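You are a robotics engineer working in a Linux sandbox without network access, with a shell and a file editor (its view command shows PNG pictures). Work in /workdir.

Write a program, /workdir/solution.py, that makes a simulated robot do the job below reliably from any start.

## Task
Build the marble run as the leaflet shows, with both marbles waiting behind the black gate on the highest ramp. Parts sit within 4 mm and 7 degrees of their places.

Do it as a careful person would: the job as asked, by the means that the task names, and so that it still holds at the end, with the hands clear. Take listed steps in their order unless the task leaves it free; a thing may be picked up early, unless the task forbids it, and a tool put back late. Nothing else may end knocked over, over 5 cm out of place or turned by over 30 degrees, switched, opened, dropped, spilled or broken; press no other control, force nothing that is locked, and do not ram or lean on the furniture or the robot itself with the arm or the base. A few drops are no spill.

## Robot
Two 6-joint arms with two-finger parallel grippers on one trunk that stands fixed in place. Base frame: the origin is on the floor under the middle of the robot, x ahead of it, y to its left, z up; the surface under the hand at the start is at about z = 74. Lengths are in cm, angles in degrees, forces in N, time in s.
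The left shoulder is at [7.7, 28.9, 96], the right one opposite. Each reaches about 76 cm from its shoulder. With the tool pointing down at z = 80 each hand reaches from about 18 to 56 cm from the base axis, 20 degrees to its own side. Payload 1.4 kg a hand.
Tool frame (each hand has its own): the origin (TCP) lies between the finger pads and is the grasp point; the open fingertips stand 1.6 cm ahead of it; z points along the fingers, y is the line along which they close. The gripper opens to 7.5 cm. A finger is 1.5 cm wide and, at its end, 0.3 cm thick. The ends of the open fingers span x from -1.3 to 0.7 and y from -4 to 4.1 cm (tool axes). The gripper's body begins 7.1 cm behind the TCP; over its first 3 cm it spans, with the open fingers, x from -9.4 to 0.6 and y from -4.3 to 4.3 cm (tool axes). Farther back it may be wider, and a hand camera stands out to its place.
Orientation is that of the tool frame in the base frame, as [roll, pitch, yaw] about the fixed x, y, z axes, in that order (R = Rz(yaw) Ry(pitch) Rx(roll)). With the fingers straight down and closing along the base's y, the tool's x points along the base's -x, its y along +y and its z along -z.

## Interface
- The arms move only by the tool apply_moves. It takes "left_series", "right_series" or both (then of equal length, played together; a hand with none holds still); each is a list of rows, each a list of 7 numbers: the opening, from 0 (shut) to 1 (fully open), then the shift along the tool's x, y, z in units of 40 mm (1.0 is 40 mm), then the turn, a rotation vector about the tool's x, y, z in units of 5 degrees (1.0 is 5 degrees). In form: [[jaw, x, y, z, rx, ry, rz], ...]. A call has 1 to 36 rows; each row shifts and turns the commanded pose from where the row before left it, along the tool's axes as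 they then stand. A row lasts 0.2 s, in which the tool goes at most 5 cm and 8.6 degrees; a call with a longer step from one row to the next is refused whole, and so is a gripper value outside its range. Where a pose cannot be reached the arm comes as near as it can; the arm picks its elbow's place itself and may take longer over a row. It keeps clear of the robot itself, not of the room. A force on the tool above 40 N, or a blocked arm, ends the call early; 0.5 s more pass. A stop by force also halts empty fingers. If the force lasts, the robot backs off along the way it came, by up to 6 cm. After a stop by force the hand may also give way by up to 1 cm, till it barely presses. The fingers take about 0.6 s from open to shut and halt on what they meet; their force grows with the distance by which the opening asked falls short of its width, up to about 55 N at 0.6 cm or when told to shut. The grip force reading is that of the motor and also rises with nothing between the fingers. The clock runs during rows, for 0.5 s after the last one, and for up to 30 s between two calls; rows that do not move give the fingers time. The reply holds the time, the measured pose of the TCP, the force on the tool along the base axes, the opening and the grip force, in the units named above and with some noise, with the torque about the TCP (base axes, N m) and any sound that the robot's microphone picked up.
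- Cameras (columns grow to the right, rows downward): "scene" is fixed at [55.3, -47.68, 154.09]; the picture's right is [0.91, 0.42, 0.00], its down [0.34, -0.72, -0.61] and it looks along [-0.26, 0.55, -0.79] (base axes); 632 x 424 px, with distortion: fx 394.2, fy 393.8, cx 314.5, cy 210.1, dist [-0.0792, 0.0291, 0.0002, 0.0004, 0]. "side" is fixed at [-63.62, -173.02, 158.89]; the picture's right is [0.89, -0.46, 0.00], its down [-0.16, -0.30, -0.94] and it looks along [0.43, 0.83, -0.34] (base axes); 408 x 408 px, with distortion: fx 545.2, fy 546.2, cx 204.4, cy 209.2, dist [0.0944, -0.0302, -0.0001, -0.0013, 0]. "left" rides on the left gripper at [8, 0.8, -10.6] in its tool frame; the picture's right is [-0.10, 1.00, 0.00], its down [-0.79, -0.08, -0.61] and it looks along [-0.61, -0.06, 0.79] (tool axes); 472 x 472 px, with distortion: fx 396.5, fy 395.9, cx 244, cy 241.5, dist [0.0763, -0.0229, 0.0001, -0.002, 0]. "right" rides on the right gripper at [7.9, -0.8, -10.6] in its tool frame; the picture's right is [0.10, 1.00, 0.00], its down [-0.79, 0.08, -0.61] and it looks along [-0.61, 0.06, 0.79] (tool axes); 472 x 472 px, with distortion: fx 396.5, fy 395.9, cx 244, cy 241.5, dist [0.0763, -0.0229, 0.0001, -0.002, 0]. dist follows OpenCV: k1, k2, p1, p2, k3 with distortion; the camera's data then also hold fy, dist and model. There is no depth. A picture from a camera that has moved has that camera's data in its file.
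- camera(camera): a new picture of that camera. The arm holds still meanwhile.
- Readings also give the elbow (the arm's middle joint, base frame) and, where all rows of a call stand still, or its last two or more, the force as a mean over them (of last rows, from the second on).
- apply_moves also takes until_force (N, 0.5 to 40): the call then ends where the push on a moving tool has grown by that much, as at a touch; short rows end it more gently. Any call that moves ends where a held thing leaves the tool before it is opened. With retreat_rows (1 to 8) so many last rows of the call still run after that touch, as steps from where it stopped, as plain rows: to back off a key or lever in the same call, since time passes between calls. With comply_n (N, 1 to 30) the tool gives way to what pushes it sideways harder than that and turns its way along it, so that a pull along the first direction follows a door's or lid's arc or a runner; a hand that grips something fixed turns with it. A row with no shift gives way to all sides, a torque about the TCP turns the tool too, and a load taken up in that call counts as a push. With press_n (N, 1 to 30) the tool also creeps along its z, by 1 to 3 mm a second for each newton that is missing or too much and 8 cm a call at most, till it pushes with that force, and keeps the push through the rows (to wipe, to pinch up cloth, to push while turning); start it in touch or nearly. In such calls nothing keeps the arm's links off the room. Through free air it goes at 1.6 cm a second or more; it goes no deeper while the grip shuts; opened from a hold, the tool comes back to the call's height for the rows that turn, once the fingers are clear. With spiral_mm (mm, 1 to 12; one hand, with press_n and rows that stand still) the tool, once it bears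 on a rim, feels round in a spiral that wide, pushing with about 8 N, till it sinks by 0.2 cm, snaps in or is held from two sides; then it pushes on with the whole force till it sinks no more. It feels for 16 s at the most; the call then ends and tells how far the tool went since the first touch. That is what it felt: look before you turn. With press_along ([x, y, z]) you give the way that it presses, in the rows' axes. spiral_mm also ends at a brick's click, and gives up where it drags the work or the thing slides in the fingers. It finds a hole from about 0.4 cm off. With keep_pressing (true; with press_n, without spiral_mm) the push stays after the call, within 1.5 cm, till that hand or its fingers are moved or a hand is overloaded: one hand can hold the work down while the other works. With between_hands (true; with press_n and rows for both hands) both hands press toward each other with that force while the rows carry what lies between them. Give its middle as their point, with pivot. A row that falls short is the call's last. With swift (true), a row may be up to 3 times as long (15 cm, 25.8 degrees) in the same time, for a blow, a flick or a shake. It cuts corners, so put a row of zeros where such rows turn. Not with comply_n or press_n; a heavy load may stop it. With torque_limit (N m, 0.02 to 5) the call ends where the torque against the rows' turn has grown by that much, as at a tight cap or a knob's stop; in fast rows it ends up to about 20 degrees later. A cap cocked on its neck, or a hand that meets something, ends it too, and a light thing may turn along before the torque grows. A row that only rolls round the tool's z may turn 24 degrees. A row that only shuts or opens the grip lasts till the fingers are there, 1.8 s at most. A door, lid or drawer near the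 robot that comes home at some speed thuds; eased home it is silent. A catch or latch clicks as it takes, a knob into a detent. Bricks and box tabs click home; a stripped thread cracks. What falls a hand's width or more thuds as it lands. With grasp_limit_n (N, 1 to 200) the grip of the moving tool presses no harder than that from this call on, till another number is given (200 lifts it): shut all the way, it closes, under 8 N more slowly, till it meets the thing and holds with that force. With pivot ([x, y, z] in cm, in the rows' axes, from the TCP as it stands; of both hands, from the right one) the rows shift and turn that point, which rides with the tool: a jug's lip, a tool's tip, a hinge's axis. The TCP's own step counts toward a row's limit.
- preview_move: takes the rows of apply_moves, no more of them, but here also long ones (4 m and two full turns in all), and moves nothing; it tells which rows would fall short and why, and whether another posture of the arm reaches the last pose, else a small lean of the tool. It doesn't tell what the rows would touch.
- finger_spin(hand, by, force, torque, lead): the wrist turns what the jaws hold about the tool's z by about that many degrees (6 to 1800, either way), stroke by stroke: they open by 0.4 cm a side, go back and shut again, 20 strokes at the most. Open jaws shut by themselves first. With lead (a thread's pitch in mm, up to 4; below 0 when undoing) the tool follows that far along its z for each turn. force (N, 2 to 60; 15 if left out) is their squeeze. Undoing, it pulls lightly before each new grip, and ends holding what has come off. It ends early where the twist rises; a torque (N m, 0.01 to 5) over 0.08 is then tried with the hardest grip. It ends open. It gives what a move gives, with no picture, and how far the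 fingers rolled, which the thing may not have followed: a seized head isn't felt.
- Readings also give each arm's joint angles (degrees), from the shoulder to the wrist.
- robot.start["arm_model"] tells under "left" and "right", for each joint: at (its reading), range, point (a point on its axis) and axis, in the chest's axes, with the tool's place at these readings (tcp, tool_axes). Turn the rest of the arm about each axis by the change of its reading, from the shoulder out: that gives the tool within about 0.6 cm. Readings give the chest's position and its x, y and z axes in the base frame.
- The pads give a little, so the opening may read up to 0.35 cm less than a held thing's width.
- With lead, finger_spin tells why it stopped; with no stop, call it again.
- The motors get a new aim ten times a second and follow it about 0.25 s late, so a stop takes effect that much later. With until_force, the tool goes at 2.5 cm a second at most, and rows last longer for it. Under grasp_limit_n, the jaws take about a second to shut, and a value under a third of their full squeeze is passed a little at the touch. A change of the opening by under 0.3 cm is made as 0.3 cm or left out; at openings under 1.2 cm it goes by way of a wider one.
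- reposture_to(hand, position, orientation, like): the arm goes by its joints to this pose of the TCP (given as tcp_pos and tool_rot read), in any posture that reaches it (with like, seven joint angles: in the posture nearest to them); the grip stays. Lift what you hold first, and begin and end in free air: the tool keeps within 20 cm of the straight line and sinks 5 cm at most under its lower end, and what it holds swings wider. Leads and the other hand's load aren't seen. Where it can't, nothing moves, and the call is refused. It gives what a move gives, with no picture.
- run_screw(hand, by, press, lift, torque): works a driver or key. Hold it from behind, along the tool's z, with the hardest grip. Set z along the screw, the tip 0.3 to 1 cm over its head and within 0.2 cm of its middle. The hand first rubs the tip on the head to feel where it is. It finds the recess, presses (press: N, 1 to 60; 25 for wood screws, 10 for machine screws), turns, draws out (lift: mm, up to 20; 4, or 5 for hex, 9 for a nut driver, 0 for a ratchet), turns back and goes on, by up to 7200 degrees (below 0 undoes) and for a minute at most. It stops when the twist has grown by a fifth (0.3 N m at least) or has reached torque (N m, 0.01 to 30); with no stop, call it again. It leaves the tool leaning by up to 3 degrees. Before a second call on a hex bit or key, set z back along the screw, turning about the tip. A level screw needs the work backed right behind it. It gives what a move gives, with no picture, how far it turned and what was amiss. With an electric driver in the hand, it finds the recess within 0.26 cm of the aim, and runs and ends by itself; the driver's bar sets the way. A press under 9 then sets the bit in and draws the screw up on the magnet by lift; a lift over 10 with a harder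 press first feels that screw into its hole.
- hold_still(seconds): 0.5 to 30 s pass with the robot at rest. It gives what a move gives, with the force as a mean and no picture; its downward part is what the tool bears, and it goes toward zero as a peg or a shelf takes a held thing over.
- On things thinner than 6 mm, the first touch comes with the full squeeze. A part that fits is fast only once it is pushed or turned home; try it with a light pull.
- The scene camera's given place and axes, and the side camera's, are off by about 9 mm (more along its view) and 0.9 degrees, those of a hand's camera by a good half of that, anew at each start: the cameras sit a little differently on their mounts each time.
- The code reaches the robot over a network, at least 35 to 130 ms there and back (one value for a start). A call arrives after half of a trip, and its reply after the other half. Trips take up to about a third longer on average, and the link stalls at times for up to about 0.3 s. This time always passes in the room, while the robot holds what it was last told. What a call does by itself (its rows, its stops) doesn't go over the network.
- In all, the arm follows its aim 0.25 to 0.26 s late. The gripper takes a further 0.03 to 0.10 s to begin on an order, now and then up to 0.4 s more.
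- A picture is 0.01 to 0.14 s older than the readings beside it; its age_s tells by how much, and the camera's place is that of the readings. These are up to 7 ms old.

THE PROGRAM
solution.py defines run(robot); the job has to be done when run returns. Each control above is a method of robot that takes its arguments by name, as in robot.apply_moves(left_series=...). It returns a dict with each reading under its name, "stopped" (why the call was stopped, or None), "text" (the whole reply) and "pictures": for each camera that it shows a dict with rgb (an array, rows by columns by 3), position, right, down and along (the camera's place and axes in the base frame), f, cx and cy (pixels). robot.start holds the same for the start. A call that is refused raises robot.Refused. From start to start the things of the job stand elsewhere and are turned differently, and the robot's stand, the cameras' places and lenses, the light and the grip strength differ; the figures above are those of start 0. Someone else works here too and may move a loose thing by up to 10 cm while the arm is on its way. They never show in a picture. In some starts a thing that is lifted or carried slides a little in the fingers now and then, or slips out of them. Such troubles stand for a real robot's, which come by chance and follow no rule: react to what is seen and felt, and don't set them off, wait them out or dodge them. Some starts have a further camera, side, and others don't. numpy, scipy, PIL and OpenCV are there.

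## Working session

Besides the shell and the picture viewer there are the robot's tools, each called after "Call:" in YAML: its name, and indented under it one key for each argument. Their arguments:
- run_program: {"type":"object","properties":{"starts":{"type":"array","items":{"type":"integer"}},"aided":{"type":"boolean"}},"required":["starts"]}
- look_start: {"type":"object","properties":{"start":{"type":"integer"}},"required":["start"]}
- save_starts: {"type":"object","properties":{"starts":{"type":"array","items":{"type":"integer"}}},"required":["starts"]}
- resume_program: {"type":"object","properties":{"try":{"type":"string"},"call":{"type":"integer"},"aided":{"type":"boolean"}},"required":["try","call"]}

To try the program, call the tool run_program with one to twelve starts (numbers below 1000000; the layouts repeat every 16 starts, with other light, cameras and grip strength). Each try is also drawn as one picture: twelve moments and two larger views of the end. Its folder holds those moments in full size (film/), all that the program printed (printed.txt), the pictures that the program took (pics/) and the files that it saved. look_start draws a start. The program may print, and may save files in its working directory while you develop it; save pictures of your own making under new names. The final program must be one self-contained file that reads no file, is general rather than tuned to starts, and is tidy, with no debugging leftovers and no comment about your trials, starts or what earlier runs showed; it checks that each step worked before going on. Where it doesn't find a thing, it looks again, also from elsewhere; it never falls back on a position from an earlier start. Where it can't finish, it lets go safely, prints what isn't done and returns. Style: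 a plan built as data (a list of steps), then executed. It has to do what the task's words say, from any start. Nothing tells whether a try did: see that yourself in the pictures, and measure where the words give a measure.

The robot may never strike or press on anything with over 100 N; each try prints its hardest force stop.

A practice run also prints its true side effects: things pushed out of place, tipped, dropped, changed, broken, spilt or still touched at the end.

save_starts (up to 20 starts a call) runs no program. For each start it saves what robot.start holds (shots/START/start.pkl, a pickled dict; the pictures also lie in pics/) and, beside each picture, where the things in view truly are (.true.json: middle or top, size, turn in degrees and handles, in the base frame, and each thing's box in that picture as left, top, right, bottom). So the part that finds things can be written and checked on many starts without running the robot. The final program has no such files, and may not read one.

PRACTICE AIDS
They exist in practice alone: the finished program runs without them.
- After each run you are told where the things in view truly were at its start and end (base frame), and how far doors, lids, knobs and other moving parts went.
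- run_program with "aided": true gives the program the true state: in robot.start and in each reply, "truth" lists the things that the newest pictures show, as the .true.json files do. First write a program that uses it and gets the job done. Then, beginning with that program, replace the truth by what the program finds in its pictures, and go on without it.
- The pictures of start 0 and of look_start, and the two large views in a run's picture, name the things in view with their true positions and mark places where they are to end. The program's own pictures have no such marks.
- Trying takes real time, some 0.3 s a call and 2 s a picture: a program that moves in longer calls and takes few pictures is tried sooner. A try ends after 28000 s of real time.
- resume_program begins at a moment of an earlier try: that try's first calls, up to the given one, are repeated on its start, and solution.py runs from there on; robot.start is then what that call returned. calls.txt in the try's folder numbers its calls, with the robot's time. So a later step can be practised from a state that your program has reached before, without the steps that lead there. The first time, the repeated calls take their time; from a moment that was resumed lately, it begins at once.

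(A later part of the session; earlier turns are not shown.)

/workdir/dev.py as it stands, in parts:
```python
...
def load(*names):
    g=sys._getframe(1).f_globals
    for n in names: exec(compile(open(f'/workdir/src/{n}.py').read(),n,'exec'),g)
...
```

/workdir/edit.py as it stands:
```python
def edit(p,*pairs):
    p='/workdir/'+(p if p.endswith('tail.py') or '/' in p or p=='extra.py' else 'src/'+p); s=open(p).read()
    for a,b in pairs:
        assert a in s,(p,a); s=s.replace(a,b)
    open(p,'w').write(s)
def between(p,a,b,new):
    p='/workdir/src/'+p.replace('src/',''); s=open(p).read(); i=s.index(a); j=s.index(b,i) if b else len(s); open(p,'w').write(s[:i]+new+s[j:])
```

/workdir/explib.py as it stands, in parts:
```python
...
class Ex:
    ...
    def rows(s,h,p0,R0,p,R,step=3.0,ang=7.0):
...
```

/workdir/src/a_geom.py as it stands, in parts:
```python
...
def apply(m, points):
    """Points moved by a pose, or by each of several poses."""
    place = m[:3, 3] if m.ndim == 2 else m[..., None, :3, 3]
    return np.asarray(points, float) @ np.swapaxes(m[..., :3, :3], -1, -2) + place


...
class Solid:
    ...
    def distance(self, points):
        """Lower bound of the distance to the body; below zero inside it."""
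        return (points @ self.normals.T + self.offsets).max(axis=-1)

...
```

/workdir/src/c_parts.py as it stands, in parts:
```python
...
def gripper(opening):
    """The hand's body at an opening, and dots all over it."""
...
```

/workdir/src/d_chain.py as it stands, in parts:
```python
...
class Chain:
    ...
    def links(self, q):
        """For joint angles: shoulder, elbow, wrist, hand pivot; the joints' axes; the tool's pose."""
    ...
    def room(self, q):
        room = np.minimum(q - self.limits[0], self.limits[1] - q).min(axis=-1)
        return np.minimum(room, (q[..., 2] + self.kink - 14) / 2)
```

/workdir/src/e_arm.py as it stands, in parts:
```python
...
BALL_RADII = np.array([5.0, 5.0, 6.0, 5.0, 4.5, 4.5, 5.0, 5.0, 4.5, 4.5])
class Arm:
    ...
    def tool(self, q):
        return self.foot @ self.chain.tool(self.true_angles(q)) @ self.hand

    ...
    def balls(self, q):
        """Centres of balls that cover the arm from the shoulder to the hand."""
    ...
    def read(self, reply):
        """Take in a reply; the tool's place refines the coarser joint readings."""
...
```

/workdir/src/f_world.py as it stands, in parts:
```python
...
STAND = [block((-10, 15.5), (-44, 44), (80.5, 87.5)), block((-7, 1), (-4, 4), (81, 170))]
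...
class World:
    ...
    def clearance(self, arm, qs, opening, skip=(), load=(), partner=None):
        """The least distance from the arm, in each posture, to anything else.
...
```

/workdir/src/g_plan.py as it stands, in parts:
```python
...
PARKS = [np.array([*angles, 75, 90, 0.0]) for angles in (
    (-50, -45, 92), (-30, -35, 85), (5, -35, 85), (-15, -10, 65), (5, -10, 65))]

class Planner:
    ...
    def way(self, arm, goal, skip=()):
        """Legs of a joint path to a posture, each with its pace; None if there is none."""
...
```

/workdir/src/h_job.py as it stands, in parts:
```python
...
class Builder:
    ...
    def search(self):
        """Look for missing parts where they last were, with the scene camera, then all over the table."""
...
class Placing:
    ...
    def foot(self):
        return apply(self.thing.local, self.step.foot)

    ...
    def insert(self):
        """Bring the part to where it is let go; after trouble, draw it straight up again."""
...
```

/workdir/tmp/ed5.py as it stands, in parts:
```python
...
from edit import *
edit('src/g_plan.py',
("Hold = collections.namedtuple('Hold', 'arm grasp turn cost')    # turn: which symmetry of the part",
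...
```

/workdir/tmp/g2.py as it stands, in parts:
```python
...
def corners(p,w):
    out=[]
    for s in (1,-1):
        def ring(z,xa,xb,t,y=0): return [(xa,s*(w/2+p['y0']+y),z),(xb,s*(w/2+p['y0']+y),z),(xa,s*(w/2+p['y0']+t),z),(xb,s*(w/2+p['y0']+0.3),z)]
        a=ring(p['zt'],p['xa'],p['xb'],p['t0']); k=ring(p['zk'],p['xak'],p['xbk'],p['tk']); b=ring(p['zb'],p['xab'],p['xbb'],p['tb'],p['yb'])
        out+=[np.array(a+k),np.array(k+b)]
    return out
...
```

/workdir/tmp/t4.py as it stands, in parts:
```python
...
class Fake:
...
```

```bash
cd /workdir && cat > tmp/p1.py <<'E'
import sys,re; sys.path.insert(0,'/workdir')
exec(open('/workdir/tmp/t4.py').read().split("if __name__")[0])
b=Builder(Fake(1)); w=b.world; arm=w.arms[1]; arm.q=arm.q-np.eye(6)[1]*12
for p in PARKS:
    pts=arm.chain.links(p)[0]; print(p,'pivot r',np.hypot(*(pts[-1]-arm.chain.foot)[:2]).round(1),'tcp',arm.tool(p)[:3,3])
path=np.linspace(arm.q,PARKS[0],12); print(w.clearance(arm,path,7.5))
q=np.array([-24.3,-49.2,90.7,76.3,104.3,9.3]); print(np.hypot(*(arm.chain.links(q)[0][-1]-arm.chain.foot)[:2]))
legs=b.planner.way(arm,PARKS[0]); print([l[0][-1] for l in legs],[np.hypot(*(arm.chain.links(l[0])[0][:,-1]-arm.chain.foot)[:,:2].T).min() for l in legs])
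D=pickle.load(open('runs/027_start1/dev.pkl','rb')); arm=w.arms[0]; body,dots=gripper(4.1); rows=[]
for tools,qs,text in D['exp']:
    m=re.search(r"\(row (\d+): ([^;]*); short by ([\d.]+)",text)
    if not m: rows.append((None,text[:40])); continue
    k=int(m.group(1))-4
    if k<1: rows.append((None,text[:100])); continue
    P=apply(tools[k],dots); d=STAND[0].distance(P); j=d.argmin()
    corner=np.maximum(np.abs(P-STAND[0].middle)-(STAND[0].corners.max(0)-STAND[0].middle),0); e=np.linalg.norm(corner,axis=1)
    rows.append((d[j],e.min(),float(m.group(3)),dots[e.argmin()],P[e.argmin()],m.group(2)[-12:],(STAND[0].distance(arm.balls(qs[k]))-BALL_RADII).min()))
print(collections.Counter(r[1] for r in rows if r[0] is None))
R=[r for r in rows if r[0] is not None]; groups=collections.defaultdict(list)
for r in R: groups[tuple(r[3].round(0))].append(r)
for k,g in sorted(groups.items(),key=lambda kv:-len(kv[1])): print(np.array(k),len(g),'plane',np.percentile([r[0] for r in g],[0,50,100]),'euclid',np.percentile([r[1] for r in g],[0,50,100]),'z',np.percentile([r[4][2] for r in g],[0,100]))
E
python3 tmp/p1.py
```

```text
[-50. -45.  92.  75.  90.   0.] pivot r 3.4 tcp [ 15.78  41.63 119.29]
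[-30. -35.  85.  75.  90.   0.] pivot r 7.8 tcp [ 22.4   39.45 120.57]
[  5. -35.  85.  75.  90.   0.] pivot r 7.8 tcp [ 24.86  28.34 120.57]
[-15. -10.  65.  75.  90.   0.] pivot r 19.7 tcp [ 34.62  37.65 122.14]
[  5. -10.  65.  75.  90.   0.] pivot r 19.7 tcp [ 35.51  27.41 122.14]
[6.   6.   6.   6.   6.   6.   6.   4.62 3.82 3.7  4.23 5.01]
0.29731011975448673
[array([-50., -57.,  92.,  75.,  90.,   0.]), array([-50., -45.,  92.,  75.,  90.,   0.])] [np.float64(0.3000850574501919), np.float64(0.4254531228831167)]
Counter({'every row is in reach': 61, 'right hand would fall short: row 4, 5, 6, 7, 8, 9, 10, 11, 12, 13, 14, 15, 16, 17, 18, 19, 20, 21, 2': 3, 'right hand would fall short: row 4, 23, 24, 25, 26, 27, 28, 29, 30, 31, 32, 33, 34, 35 (row 4: the a': 1, 'right hand would fall short: row 4, 5, 6, 7, 8, 9, 10, 11, 12, 13, 14, 15, 23, 24, 25, 26, 27, 28, 2': 1, 'right hand would fall short: row 4, 5, 6, 21, 22, 23, 24, 25, 26, 27, 28, 29, 30, 31, 32, 33, 34, 35': 1})
[-9.  4. -7.] 25 plane [-0.06  0.62  1.24] euclid [0.   0.63 1.24] z [80.64 88.04]
[ -9.   4. -10.] 18 plane [-1.37 -0.    0.68] euclid [0.   0.02 0.68] z [81.05 87.68]
[  9.   2. -12.] 14 plane [-1.03  0.11  1.01] euclid [0.   0.11 1.01] z [81.27 87.37]
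[  9.  -2. -12.] 14 plane [-0.26  1.04  1.18] euclid [0.   1.04 1.54] z [79.35 87.42]
[1. 2. 2.] 8 plane [0.43 0.59 0.75] euclid [0.45 0.59 0.75] z [80.39 82.7 ]
[ 1. -2.  2.] 8 plane [0.45 0.62 0.7 ] euclid [0.45 0.62 0.7 ] z [80.72 82.49]
[ 1.  4. -4.] 8 plane [0.47 0.7  1.01] euclid [0.47 0.82 1.01] z [80.12 86.59]
[ 1.  5. -7.] 7 plane [-0.01  0.68  0.91] euclid [0.   0.68 0.91] z [80.45 87.32]
[ 1. -5. -7.] 6 plane [0.39 0.67 0.74] euclid [0.39 0.68 0.94] z [79.82 84.37]
[ 1. -4. -5.] 6 plane [0.25 0.86 0.95] euclid [0.25 0.99 1.15] z [79.85 87.27]
[ 9.  2. -9.] 5 plane [0.25 0.27 0.6 ] euclid [0.25 0.27 0.6 ] z [83.24 86.16]
[-9.  4. -8.] 5 plane [-0.07  0.08  0.89] euclid [0.   0.08 0.89] z [80.88 87.51]
[ -9.   4. -14.] 4 plane [-1.25  0.02  0.98] euclid [0.   0.3  0.98] z [81.5  85.94]
[ 1.  4. -5.] 4 plane [0.02 0.27 0.58] euclid [0.02 0.27 0.68] z [80.68 87.22]
[ 1. -4. -3.] 4 plane [0.68 0.82 1.18] euclid [0.73 1.05 1.3 ] z [79.76 80.23]
[ 7.  2. -9.] 3 plane [-1.19 -1.12  0.13] euclid [0.   0.   0.13] z [86.22 87.63]
[1. 3. 0.] 3 plane [0.78 0.91 1.14] euclid [1.02 1.19 1.38] z [79.36 79.85]
[ -0.   4. -14.] 3 plane [-1.42  1.06  1.15] euclid [0.   1.06 1.15] z [81.44 84.16]
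[-1. -2.  2.] 3 plane [0.47 0.55 0.68] euclid [0.47 0.55 0.68] z [81.33 82.9 ]
[ 8. -2. -9.] 3 plane [-1.37  0.48  0.65] euclid [0.   0.48 0.66] z [85.52 88.16]
[ 1.  4. -3.] 2 plane [0.88 0.95 1.02] euclid [0.93 1.   1.08] z [80.12 80.22]
[ -2.   4. -14.] 2 plane [-1.19 -0.95 -0.7 ] euclid [0. 0. 0.] z [85.2  86.25]
[ 1. -4. -4.] 2 plane [0.53 0.63 0.72] euclid [0.53 0.67 0.8 ] z [80.22 80.61]
[  8.   2. -11.] 2 plane [-0.86 -0.82 -0.79] euclid [0. 0. 0.] z [81.77 86.33]
[ 1. -3. -0.] 2 plane [0.81 0.91 1.  ] euclid [1.12 1.15 1.18] z [79.69 79.95]
[  7.   2. -12.] 2 plane [-1.76 -1.62 -1.48] euclid [0. 0. 0.] z [84.79 87.11]
[  8.   2. -12.] 2 plane [-1.37 -0.97 -0.57] euclid [0. 0. 0.] z [84.26 87.48]
[ 8.  2. -9.] 2 plane [-0.77 -0.13  0.5 ] euclid [0.   0.28 0.57] z [82.13 88.  ]
[ 1. -3. -2.] 2 plane [0.64 0.71 0.79] euclid [0.68 0.85 1.01] z [79.87 80.92]
[ 1. -4. -6.] 2 plane [0.17 0.53 0.9 ] euclid [0.17 0.57 0.96] z [80.52 87.07]
[-8.  2. -6.] 2 plane [0.21 0.29 0.37] euclid [0.21 0.33 0.44] z [87.71 87.74]
[-7.  2. -5.] 2 plane [0.26 0.49 0.71] euclid [0.26 0.49 0.71] z [87.43 87.44]
[ -0.   4. -12.] 1 plane [-0.35 -0.35 -0.35] euclid [0. 0. 0.] z [87.15 87.15]
[ 7. -2. -9.] 1 plane [0.29 0.29 0.29] euclid [0.29 0.29 0.29] z [86.98 86.98]
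[ 1.  4. -6.] 1 plane [0.94 0.94 0.94] euclid [1.12 1.12 1.12] z [79.89 79.89]
[-4.  2. -2.] 1 plane [1.1 1.1 1.1] euclid [1.14 1.14 1.14] z [80.21 80.21]
[  9.   2. -11.] 1 plane [-0.78 -0.78 -0.78] euclid [0. 0. 0.] z [86.72 86.72]
[  7.   2. -11.] 1 plane [-1.69 -1.69 -1.69] euclid [0. 0. 0.] z [86.6 86.6]
[ 1. -3. -1.] 1 plane [0.78 0.78 0.78] euclid [0.91 0.91 0.91] z [80.02 80.02]
[-6.  2. -4.] 1 plane [0.73 0.73 0.73] euclid [0.79 0.79 0.79] z [87.8 87.8]
[ -9.  -4. -10.] 1 plane [0.58 0.58 0.58] euclid [0.58 0.58 0.58] z [85.44 85.44]
[-9. -4. -7.] 1 plane [0.63 0.63 0.63] euclid [0.63 0.63 0.63] z [84.45 84.45]
[  1.   4. -10.] 1 plane [0.55 0.55 0.55] euclid [0.55 0.55 0.55] z [85.43 85.43]
[  1.  -4. -10.] 1 plane [0.1 0.1 0.1] euclid [0.1 0.1 0.1] z [87.6 87.6]
[ 9.  0. -9.] 1 plane [-1.08 -1.08 -1.08] euclid [0. 0. 0.] z [84.39 84.39]
[ 1.  4. -8.] 1 plane [-0.34 -0.34 -0.34] euclid [0. 0. 0.] z [87.16 87.16]
[ -6.   4. -14.] 1 plane [-0.61 -0.61 -0.61] euclid [0. 0. 0.] z [87.05 87.05]
[-1.  2.  2.] 1 plane [1.19 1.19 1.19] euclid [1.19 1.19 1.19] z [82.45 82.45]
[ 1.  3. -1.] 1 plane [0.59 0.59 0.59] euclid [0.65 0.65 0.65] z [80.24 80.24]
[  9.  -2. -11.] 1 plane [-1.06 -1.06 -1.06] euclid [0. 0. 0.] z [86.23 86.23]
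```

```bash
cd /workdir && python3 - <<'E'
from edit import edit
edit('src/d_chain.py',("""        room = np.minimum(q - self.limits[0], self.limits[1] - q).min(axis=-1)
        return np.minimum(room, (q[..., 2] + self.kink - 14) / 2)""","""        \"\"\"Degrees to the nearest limit: a joint's end, a straight elbow, or the hand over the foot.\"\"\"
        room = np.minimum(q - self.limits[0], self.limits[1] - q).min(axis=-1)
        pitches = np.radians(np.cumsum(q[..., 1:4], axis=-1) + (0, self.kink, 0))
        out = self.offset + np.sin(pitches) @ self.lengths
        return np.min([room, (q[..., 2] + self.kink - 14) / 2, 2 * (out - 4)], axis=0)"""))
edit('src/g_plan.py',("(-50, -45, 92), (-30","(-42, -38, 87), (-30"))
E
sed -i '/^D=pickle/,$d' tmp/p1.py; python3 tmp/p1.py; ./lg 026_start4 "WORK first" | cut -c1-220 | head -70
```

```text
[-42. -38.  87.  75.  90.   0.] pivot r 6.4 tcp [ 19.21  41.87 120.31]
[-30. -35.  85.  75.  90.   0.] pivot r 7.8 tcp [ 22.4   39.45 120.57]
[  5. -35.  85.  75.  90.   0.] pivot r 7.8 tcp [ 24.86  28.34 120.57]
[-15. -10.  65.  75.  90.   0.] pivot r 19.7 tcp [ 34.62  37.65 122.14]
[  5. -10.  65.  75.  90.   0.] pivot r 19.7 tcp [ 35.51  27.41 122.14]
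[6.   6.   6.   6.   6.   6.   6.   5.78 4.59 3.96 3.88 4.37]
0.29731011975448673
[array([-42., -38.,  87.,  75.,  90.,   0.])] [np.float64(6.430808228879622)]
[438c 143p 90s] WORK first marble
[438c 143p 90s] route marble [27.62 -39.24 76.18] ['take right 1.6 [-.2 . .9] [. . -1.]', 'put right 2.8 [-.2 . .9] [. . -1.]']
[441c 144p 91s] loose marble [27.81 -39.07 76.09] .88/51 [.24 .06 -.07 . . .01]
[443c 145p 91s] loose marble [27.89 -39.13 76.11] .88/51 [.06 -.01 -.05 . . .]
[445c 145p 91s] grip right 0 2.38
[447c 146p 91s] held by right .55/36 [.24 -. -.4 . -.04 .]
[447c 146p 91s] WORK first marble
[447c 146p 91s] route marble [27.61 -39.03 80.95] ['put right 3.1 [.1 . .4] [-. . -1.]']
[456c 150p 93s] lined up h .09 [.01 .06 -.26 -.84 -.16] bias [. . .] TRUE [3.06 5.82 18.4] yaw -16 tilt 29 err [.04 .06 -.16]
[457c 150p 93s] grip right 4.1 4.07
[459c 151p 93s] CHECK first marble right .64/489/0.1 .75/32/0.6 .75/32/0.6 [.04 .23 -.05 . -. -.] TRUE [-.35 5.73 16.4] yaw -156 tilt 155 err [.04 .21 -.11]
[459c 151p 93s] WORK second marble
[459c 151p 94s] route marble [27.84 -32.07 76.28] ['take right 1.7 [-.2 . .9] [. . -1.]', 'put right 2.8 [-.2 . .9] [. . -1.]']
[462c 152p 94s] loose marble [27.9 -32.07 76.09] .85/51 [.07 -.01 -.12 . . .01]
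[464c 153p 94s] loose marble [28.01 -32.04 76.1] .83/51 [.08 -. -.09 -. . .01]
[466c 153p 94s] grip right 0 2.38
[468c 154p 94s] held by right .42/37 [.17 -. -.33 . . .]
[468c 154p 94s] WORK second marble
[468c 154p 95s] route marble [27.91 -32. 80.8] ['put right 3.7 [.1 . .5] [-. . -1.]']
[471c 155p 95s] TROUBLE the marble is not seen in the hand
[472c 155p 95s] grip right 0 2.38
[472c 155p 95s] WORK second marble
[472c 155p 96s] route marble [49.06 -8.38 98.01] ['put right 2.4 [.2 .2 .4] [-.5 -.5 -.7]']
[480c 159p 97s] lined up h -.04 [.05 .01 -.71 .05 -.06] bias [. . .] TRUE [3.06 6.14 18.2] yaw -21 tilt 31 err [-.05 -.16 -.08]
[481c 159p 97s] grip right 4.1 4.1
[483c 160p 98s] CHECK second marble right .63/526/0.1 .59/44/0.9 .59/44/0.9 [.09 -.08 .04 . -. -.] TRUE [2.12 6.15 16.7] yaw -21 tilt 42 err [.09 -.07 -.05]
[483c 160p 98s] WORK cup
[486c 161p 98s] CHECK cup right .67/1540/0.4 .62/99/0.6 .64/99/0.6 [.05 -.06 -.02 -.01 .03 .] TRUE [6.17 6.55 1.4] yaw -162 tilt 0 err [-.17 .05 .]
[486c 161p 99s] CHECK ramp on the blue post right .67/1548/0.4 .71/325/0.6 .71/320/0.6 [.05 .1 -.06 1.66 -.87 -.02] TRUE [6.02 -1.55 5.] yaw 90 tilt 0 err [-.02 -.05 -.05]
[486c 161p 99s] CHECK ramp on the green post right .67/1553/0.4 .74/129/0.3 .73/131/0.3 [-.01 .01 .01 .17 .24 .05] TRUE [-1.61 -5.9 8.6] yaw 0 tilt 0 err [.01 -.1 -.05]
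[486c 161p 99s] CHECK ramp on the yellow post right .67/1561/0.4 .72/177/0.4 .72/177/0.4 [-.03 -.01 .03 -.51 .45 -.37] TRUE [-5.96 1.73 12.2] yaw -90 tilt 0 err [-.06 -.13 -.05]
[486c 161p 100s] CHECK ramp on the red post right .68/1546/0.4 .76/338/0.6 .77/338/0.6 [-.04 .01 .07 -.28 -.21 -.62] TRUE [1.67 6.09 15.8] yaw -180 tilt 0 err [-.05 -.05 -.05]
[486c 161p 100s] CHECK gate hidden .71/1561/0.4 .00/0/0.0 .00/0/0.0 TRUE [-1.81 6.12 16.8] yaw 0 tilt 4 err [.01 -.13 -.05]
[486c 161p 100s] CHECK first marble hidden .71/1546/0.4 .00/0/0.0 .00/0/0.0 TRUE [-.35 5.73 16.4] yaw -156 tilt 154 err [.01 .27 -.04]
[486c 161p 101s] CHECK second marble right .71/1558/0.4 .48/20/0.4 .49/20/0.4 [.01 -.05 .02 . -. -.] TRUE [2.12 6.15 16.7] yaw -21 tilt 42 err [.04 -.15 .]
[486c 161p 101s] WORK gate
[488c 162p 101s] CHECK gate gone .68/1040/0.3 .29/82/0.7 .41/90/0.7 TRUE [-1.81 6.12 16.8] yaw 0 tilt 4 err [.02 -.22 .01]
[490c 163p 101s] CHECK gate gone .61/1590/0.4 .27/83/0.7 .20/108/0.9 TRUE [-1.81 6.12 16.8] yaw 0 tilt 4 err [-.06 -.13 -.11]
[492c 164p 102s] CHECK gate gone .64/1749/0.5 .34/82/0.7 .19/107/0.8 TRUE [-1.81 6.12 16.8] yaw 0 tilt 4 err [-.06 -.13 -.11]
[494c 165p 102s] CHECK gate gone .61/1761/0.5 .13/83/0.7 .17/86/0.7 TRUE [-1.81 6.12 16.8] yaw 0 tilt 4 err [-.05 -.13 -.11]
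[494c 165p 102s] forget gate [47.28 -3.95 93.3]
[494c 165p 102s] TROUBLE the gate does not sit as the leaflet shows
[494c 165p 102s] WORK gate
[497c 166p 112s] resync right
[501c 168p 124s] route gate [26.86 23.67 75.86] ['take left .5 [.3 . 4.1] [-.5 . -.9]', 'pass right 5.5 [-.1 . -.4] [.2 . 1.]', 'pass left 4.9 [-.9 . 3.4] [.9 . -.3]', 'put left 4.3 [-.9 . 3.4] [.9 . 
[502c 168p 124s] resync right
[506c 169p 124s] loose gate [26.86 23.67 75.88] .66/61 [-. . .02 -.05 -.27 -1.49]
[508c 170p 124s] forget gate [26.86 23.67 75.88]
[508c 170p 125s] TROUBLE the gate is not where it was
[508c 170p 125s] WORK gate
[508c 170p 134s] route gate [25.74 18.73 75.92] ['take left .4 [.3 . 4.1] [-.5 . -.9]', 'pass right 5.5 [-.1 . -.4] [.2 . 1.]', 'pass left 4.9 [-.9 . 3.4] [.9 . -.3]', 'put left 4.3 [-.9 . 3.4] [.9 . 
[510c 171p 134s] loose gate [25.88 18.7 75.96] .64/60 [.14 -.03 .04 -.16 -.64 4.41]
[512c 172p 135s] forget gate [25.88 18.7 75.96]
[512c 172p 136s] TROUBLE the gate is not where it was
[512c 172p 136s] WORK gate
[512c 172p 146s] route gate [27.13 25.7 75.98] ['take left .1 [. . 4.1] [-.2 . -1.]', 'pass right 5.6 [.7 . -.2] [-.5 . .9]', 'pass left 5.7 [-.9 . 3.4] [.9 . -.3]', 'put left 4.3 [-.9 . 3.4] [.9 . -.
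[514c 173p 147s] forget gate [27.13 25.7 75.98]
[514c 173p 148s] TROUBLE the gate is not where it was
[514c 173p 148s] WORK gate
[516c 174p 151s] route gate [18.06 16.98 75.85] None
[516c 174p 151s] forget gate [18.06 16.98 75.85]
[516c 174p 151s] TROUBLE no way to bring a gate to its place
[516c 174p 151s] WORK gate
[518c 175p 162s] route gate [25.92 17.9 75.79] ['take left .3 [.2 . 4.1] [-.3 . -.9]', 'pass right 5.3 [.4 . -.4] [-.2 . 1.]', 'pass left 5.3 [-.9 . 3.4] [.9 . -.3]', 'put left 4.3 [-.9 . 3.4] [.9 . -
[521c 176p 162s] loose gate [25.5 17.87 75.67] .58/61 [-.42 -.03 -.12 -.25 -1.2 -.1]
[523c 177p 162s] forget gate [25.5 17.87 75.67]
[523c 177p 163s] TROUBLE the gate is not where it was
[523c 177p 163s] WORK gate
[523c 177p 165s] route gate [16.96 12.36 75.85] None
[523c 177p 165s] forget gate [16.96 12.36 75.85]
```

```bash
cd /workdir && cat view.py | head -40; python3 view.py 026_start4 4 0.8 162:none 163:none 164:none 165:none 162 163 164 165
```

```text
"""view.py RUN cols scale n[:fitindex,..|all|none][@x0,y0,x1,y1] ...   (hand pics rotated 180; crop after rotation)"""
from dev import *
run=sorted(glob.glob(f'/workdir/runs/{sys.argv[1]}*'))[0]; D=pickle.load(open(run+'/dev.pkl','rb')); k=float(sys.argv[3]); ims=[]
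for a in sys.argv[4:]:
    a,_,crop=a.partition('@'); n,_,sel=a.partition(':'); S=D['shots'][int(n)]
    im=cv2.imdecode(S['data']['rgb'],1); im=np.clip(255*(im/255)**0.8,0,255).astype(np.uint8); im=cv2.resize(im,None,fx=k,fy=k,interpolation=cv2.INTER_CUBIC); F=S['fits']
    if sel=='none': F=[]
    elif sel and sel!='all': F=[F[int(i)] for i in sel.split(',')]
    elif not sel:
        best={}
        for f in F:
            if all(f['known']): best[(tuple(f['names']),tuple(np.round(f['poses'][0][:2,3]/4)))]=f
            elif any(t[0]==f['names'][0] and np.linalg.norm(t[1][:3,3]-f['poses'][0][:3,3])<1e-6 for t in (D['shots'].get(int(n)+1) or {'things':D['end']})['things']): best[id(f)]=f
        F=list(best.values())
    for f in F:
        for u,h in zip(f['px'],f['hits'] if len(f['hits'])==len(f['px']) else np.zeros(len(f['px']))):
            x,y=np.rint((u+.5)*k-.5).astype(int); im[y:y+1+(k>2),x:x+1+(k>2)]=(0,255,0) if h>.4 else (255,0,255)
    if S['arm']: im=im[::-1,::-1]
    if crop: x0,y0,x1,y1=(int(int(v)*k) for v in crop.split(',')); im=im[y0:y1,x0:x1]
    im=np.ascontiguousarray(im); cv2.putText(im,f"{n} {S['arm']}",(3,14),0,0.5,(255,255,0),1); ims.append(im)
    print(n,S['arm'],*[f"{'+'.join(x[:5] for x in f['names'])} {f['match']:.2f}/{f['count']}" for f in F][:14],sep='; ')
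sheet(ims,int(sys.argv[2]))
162; right
163; right
164; right
165; right
162; right; base+blue +green+yello+red p+cup+marbl+marbl+gate+ramp+ramp+ramp+ramp 0.68/1040; gate 0.41/90
163; right; base+blue +green+yello+red p+cup+marbl+marbl+gate+ramp+ramp+ramp+ramp 0.61/1590; gate 0.20/108
164; right; base+blue +green+yello+red p+cup+marbl+marbl+gate+ramp+ramp+ramp+ramp 0.64/1749; gate 0.19/107
165; right; base+blue +green+yello+red p+cup+marbl+marbl+gate+ramp+ramp+ramp+ramp 0.61/1761; gate 0.17/86
```

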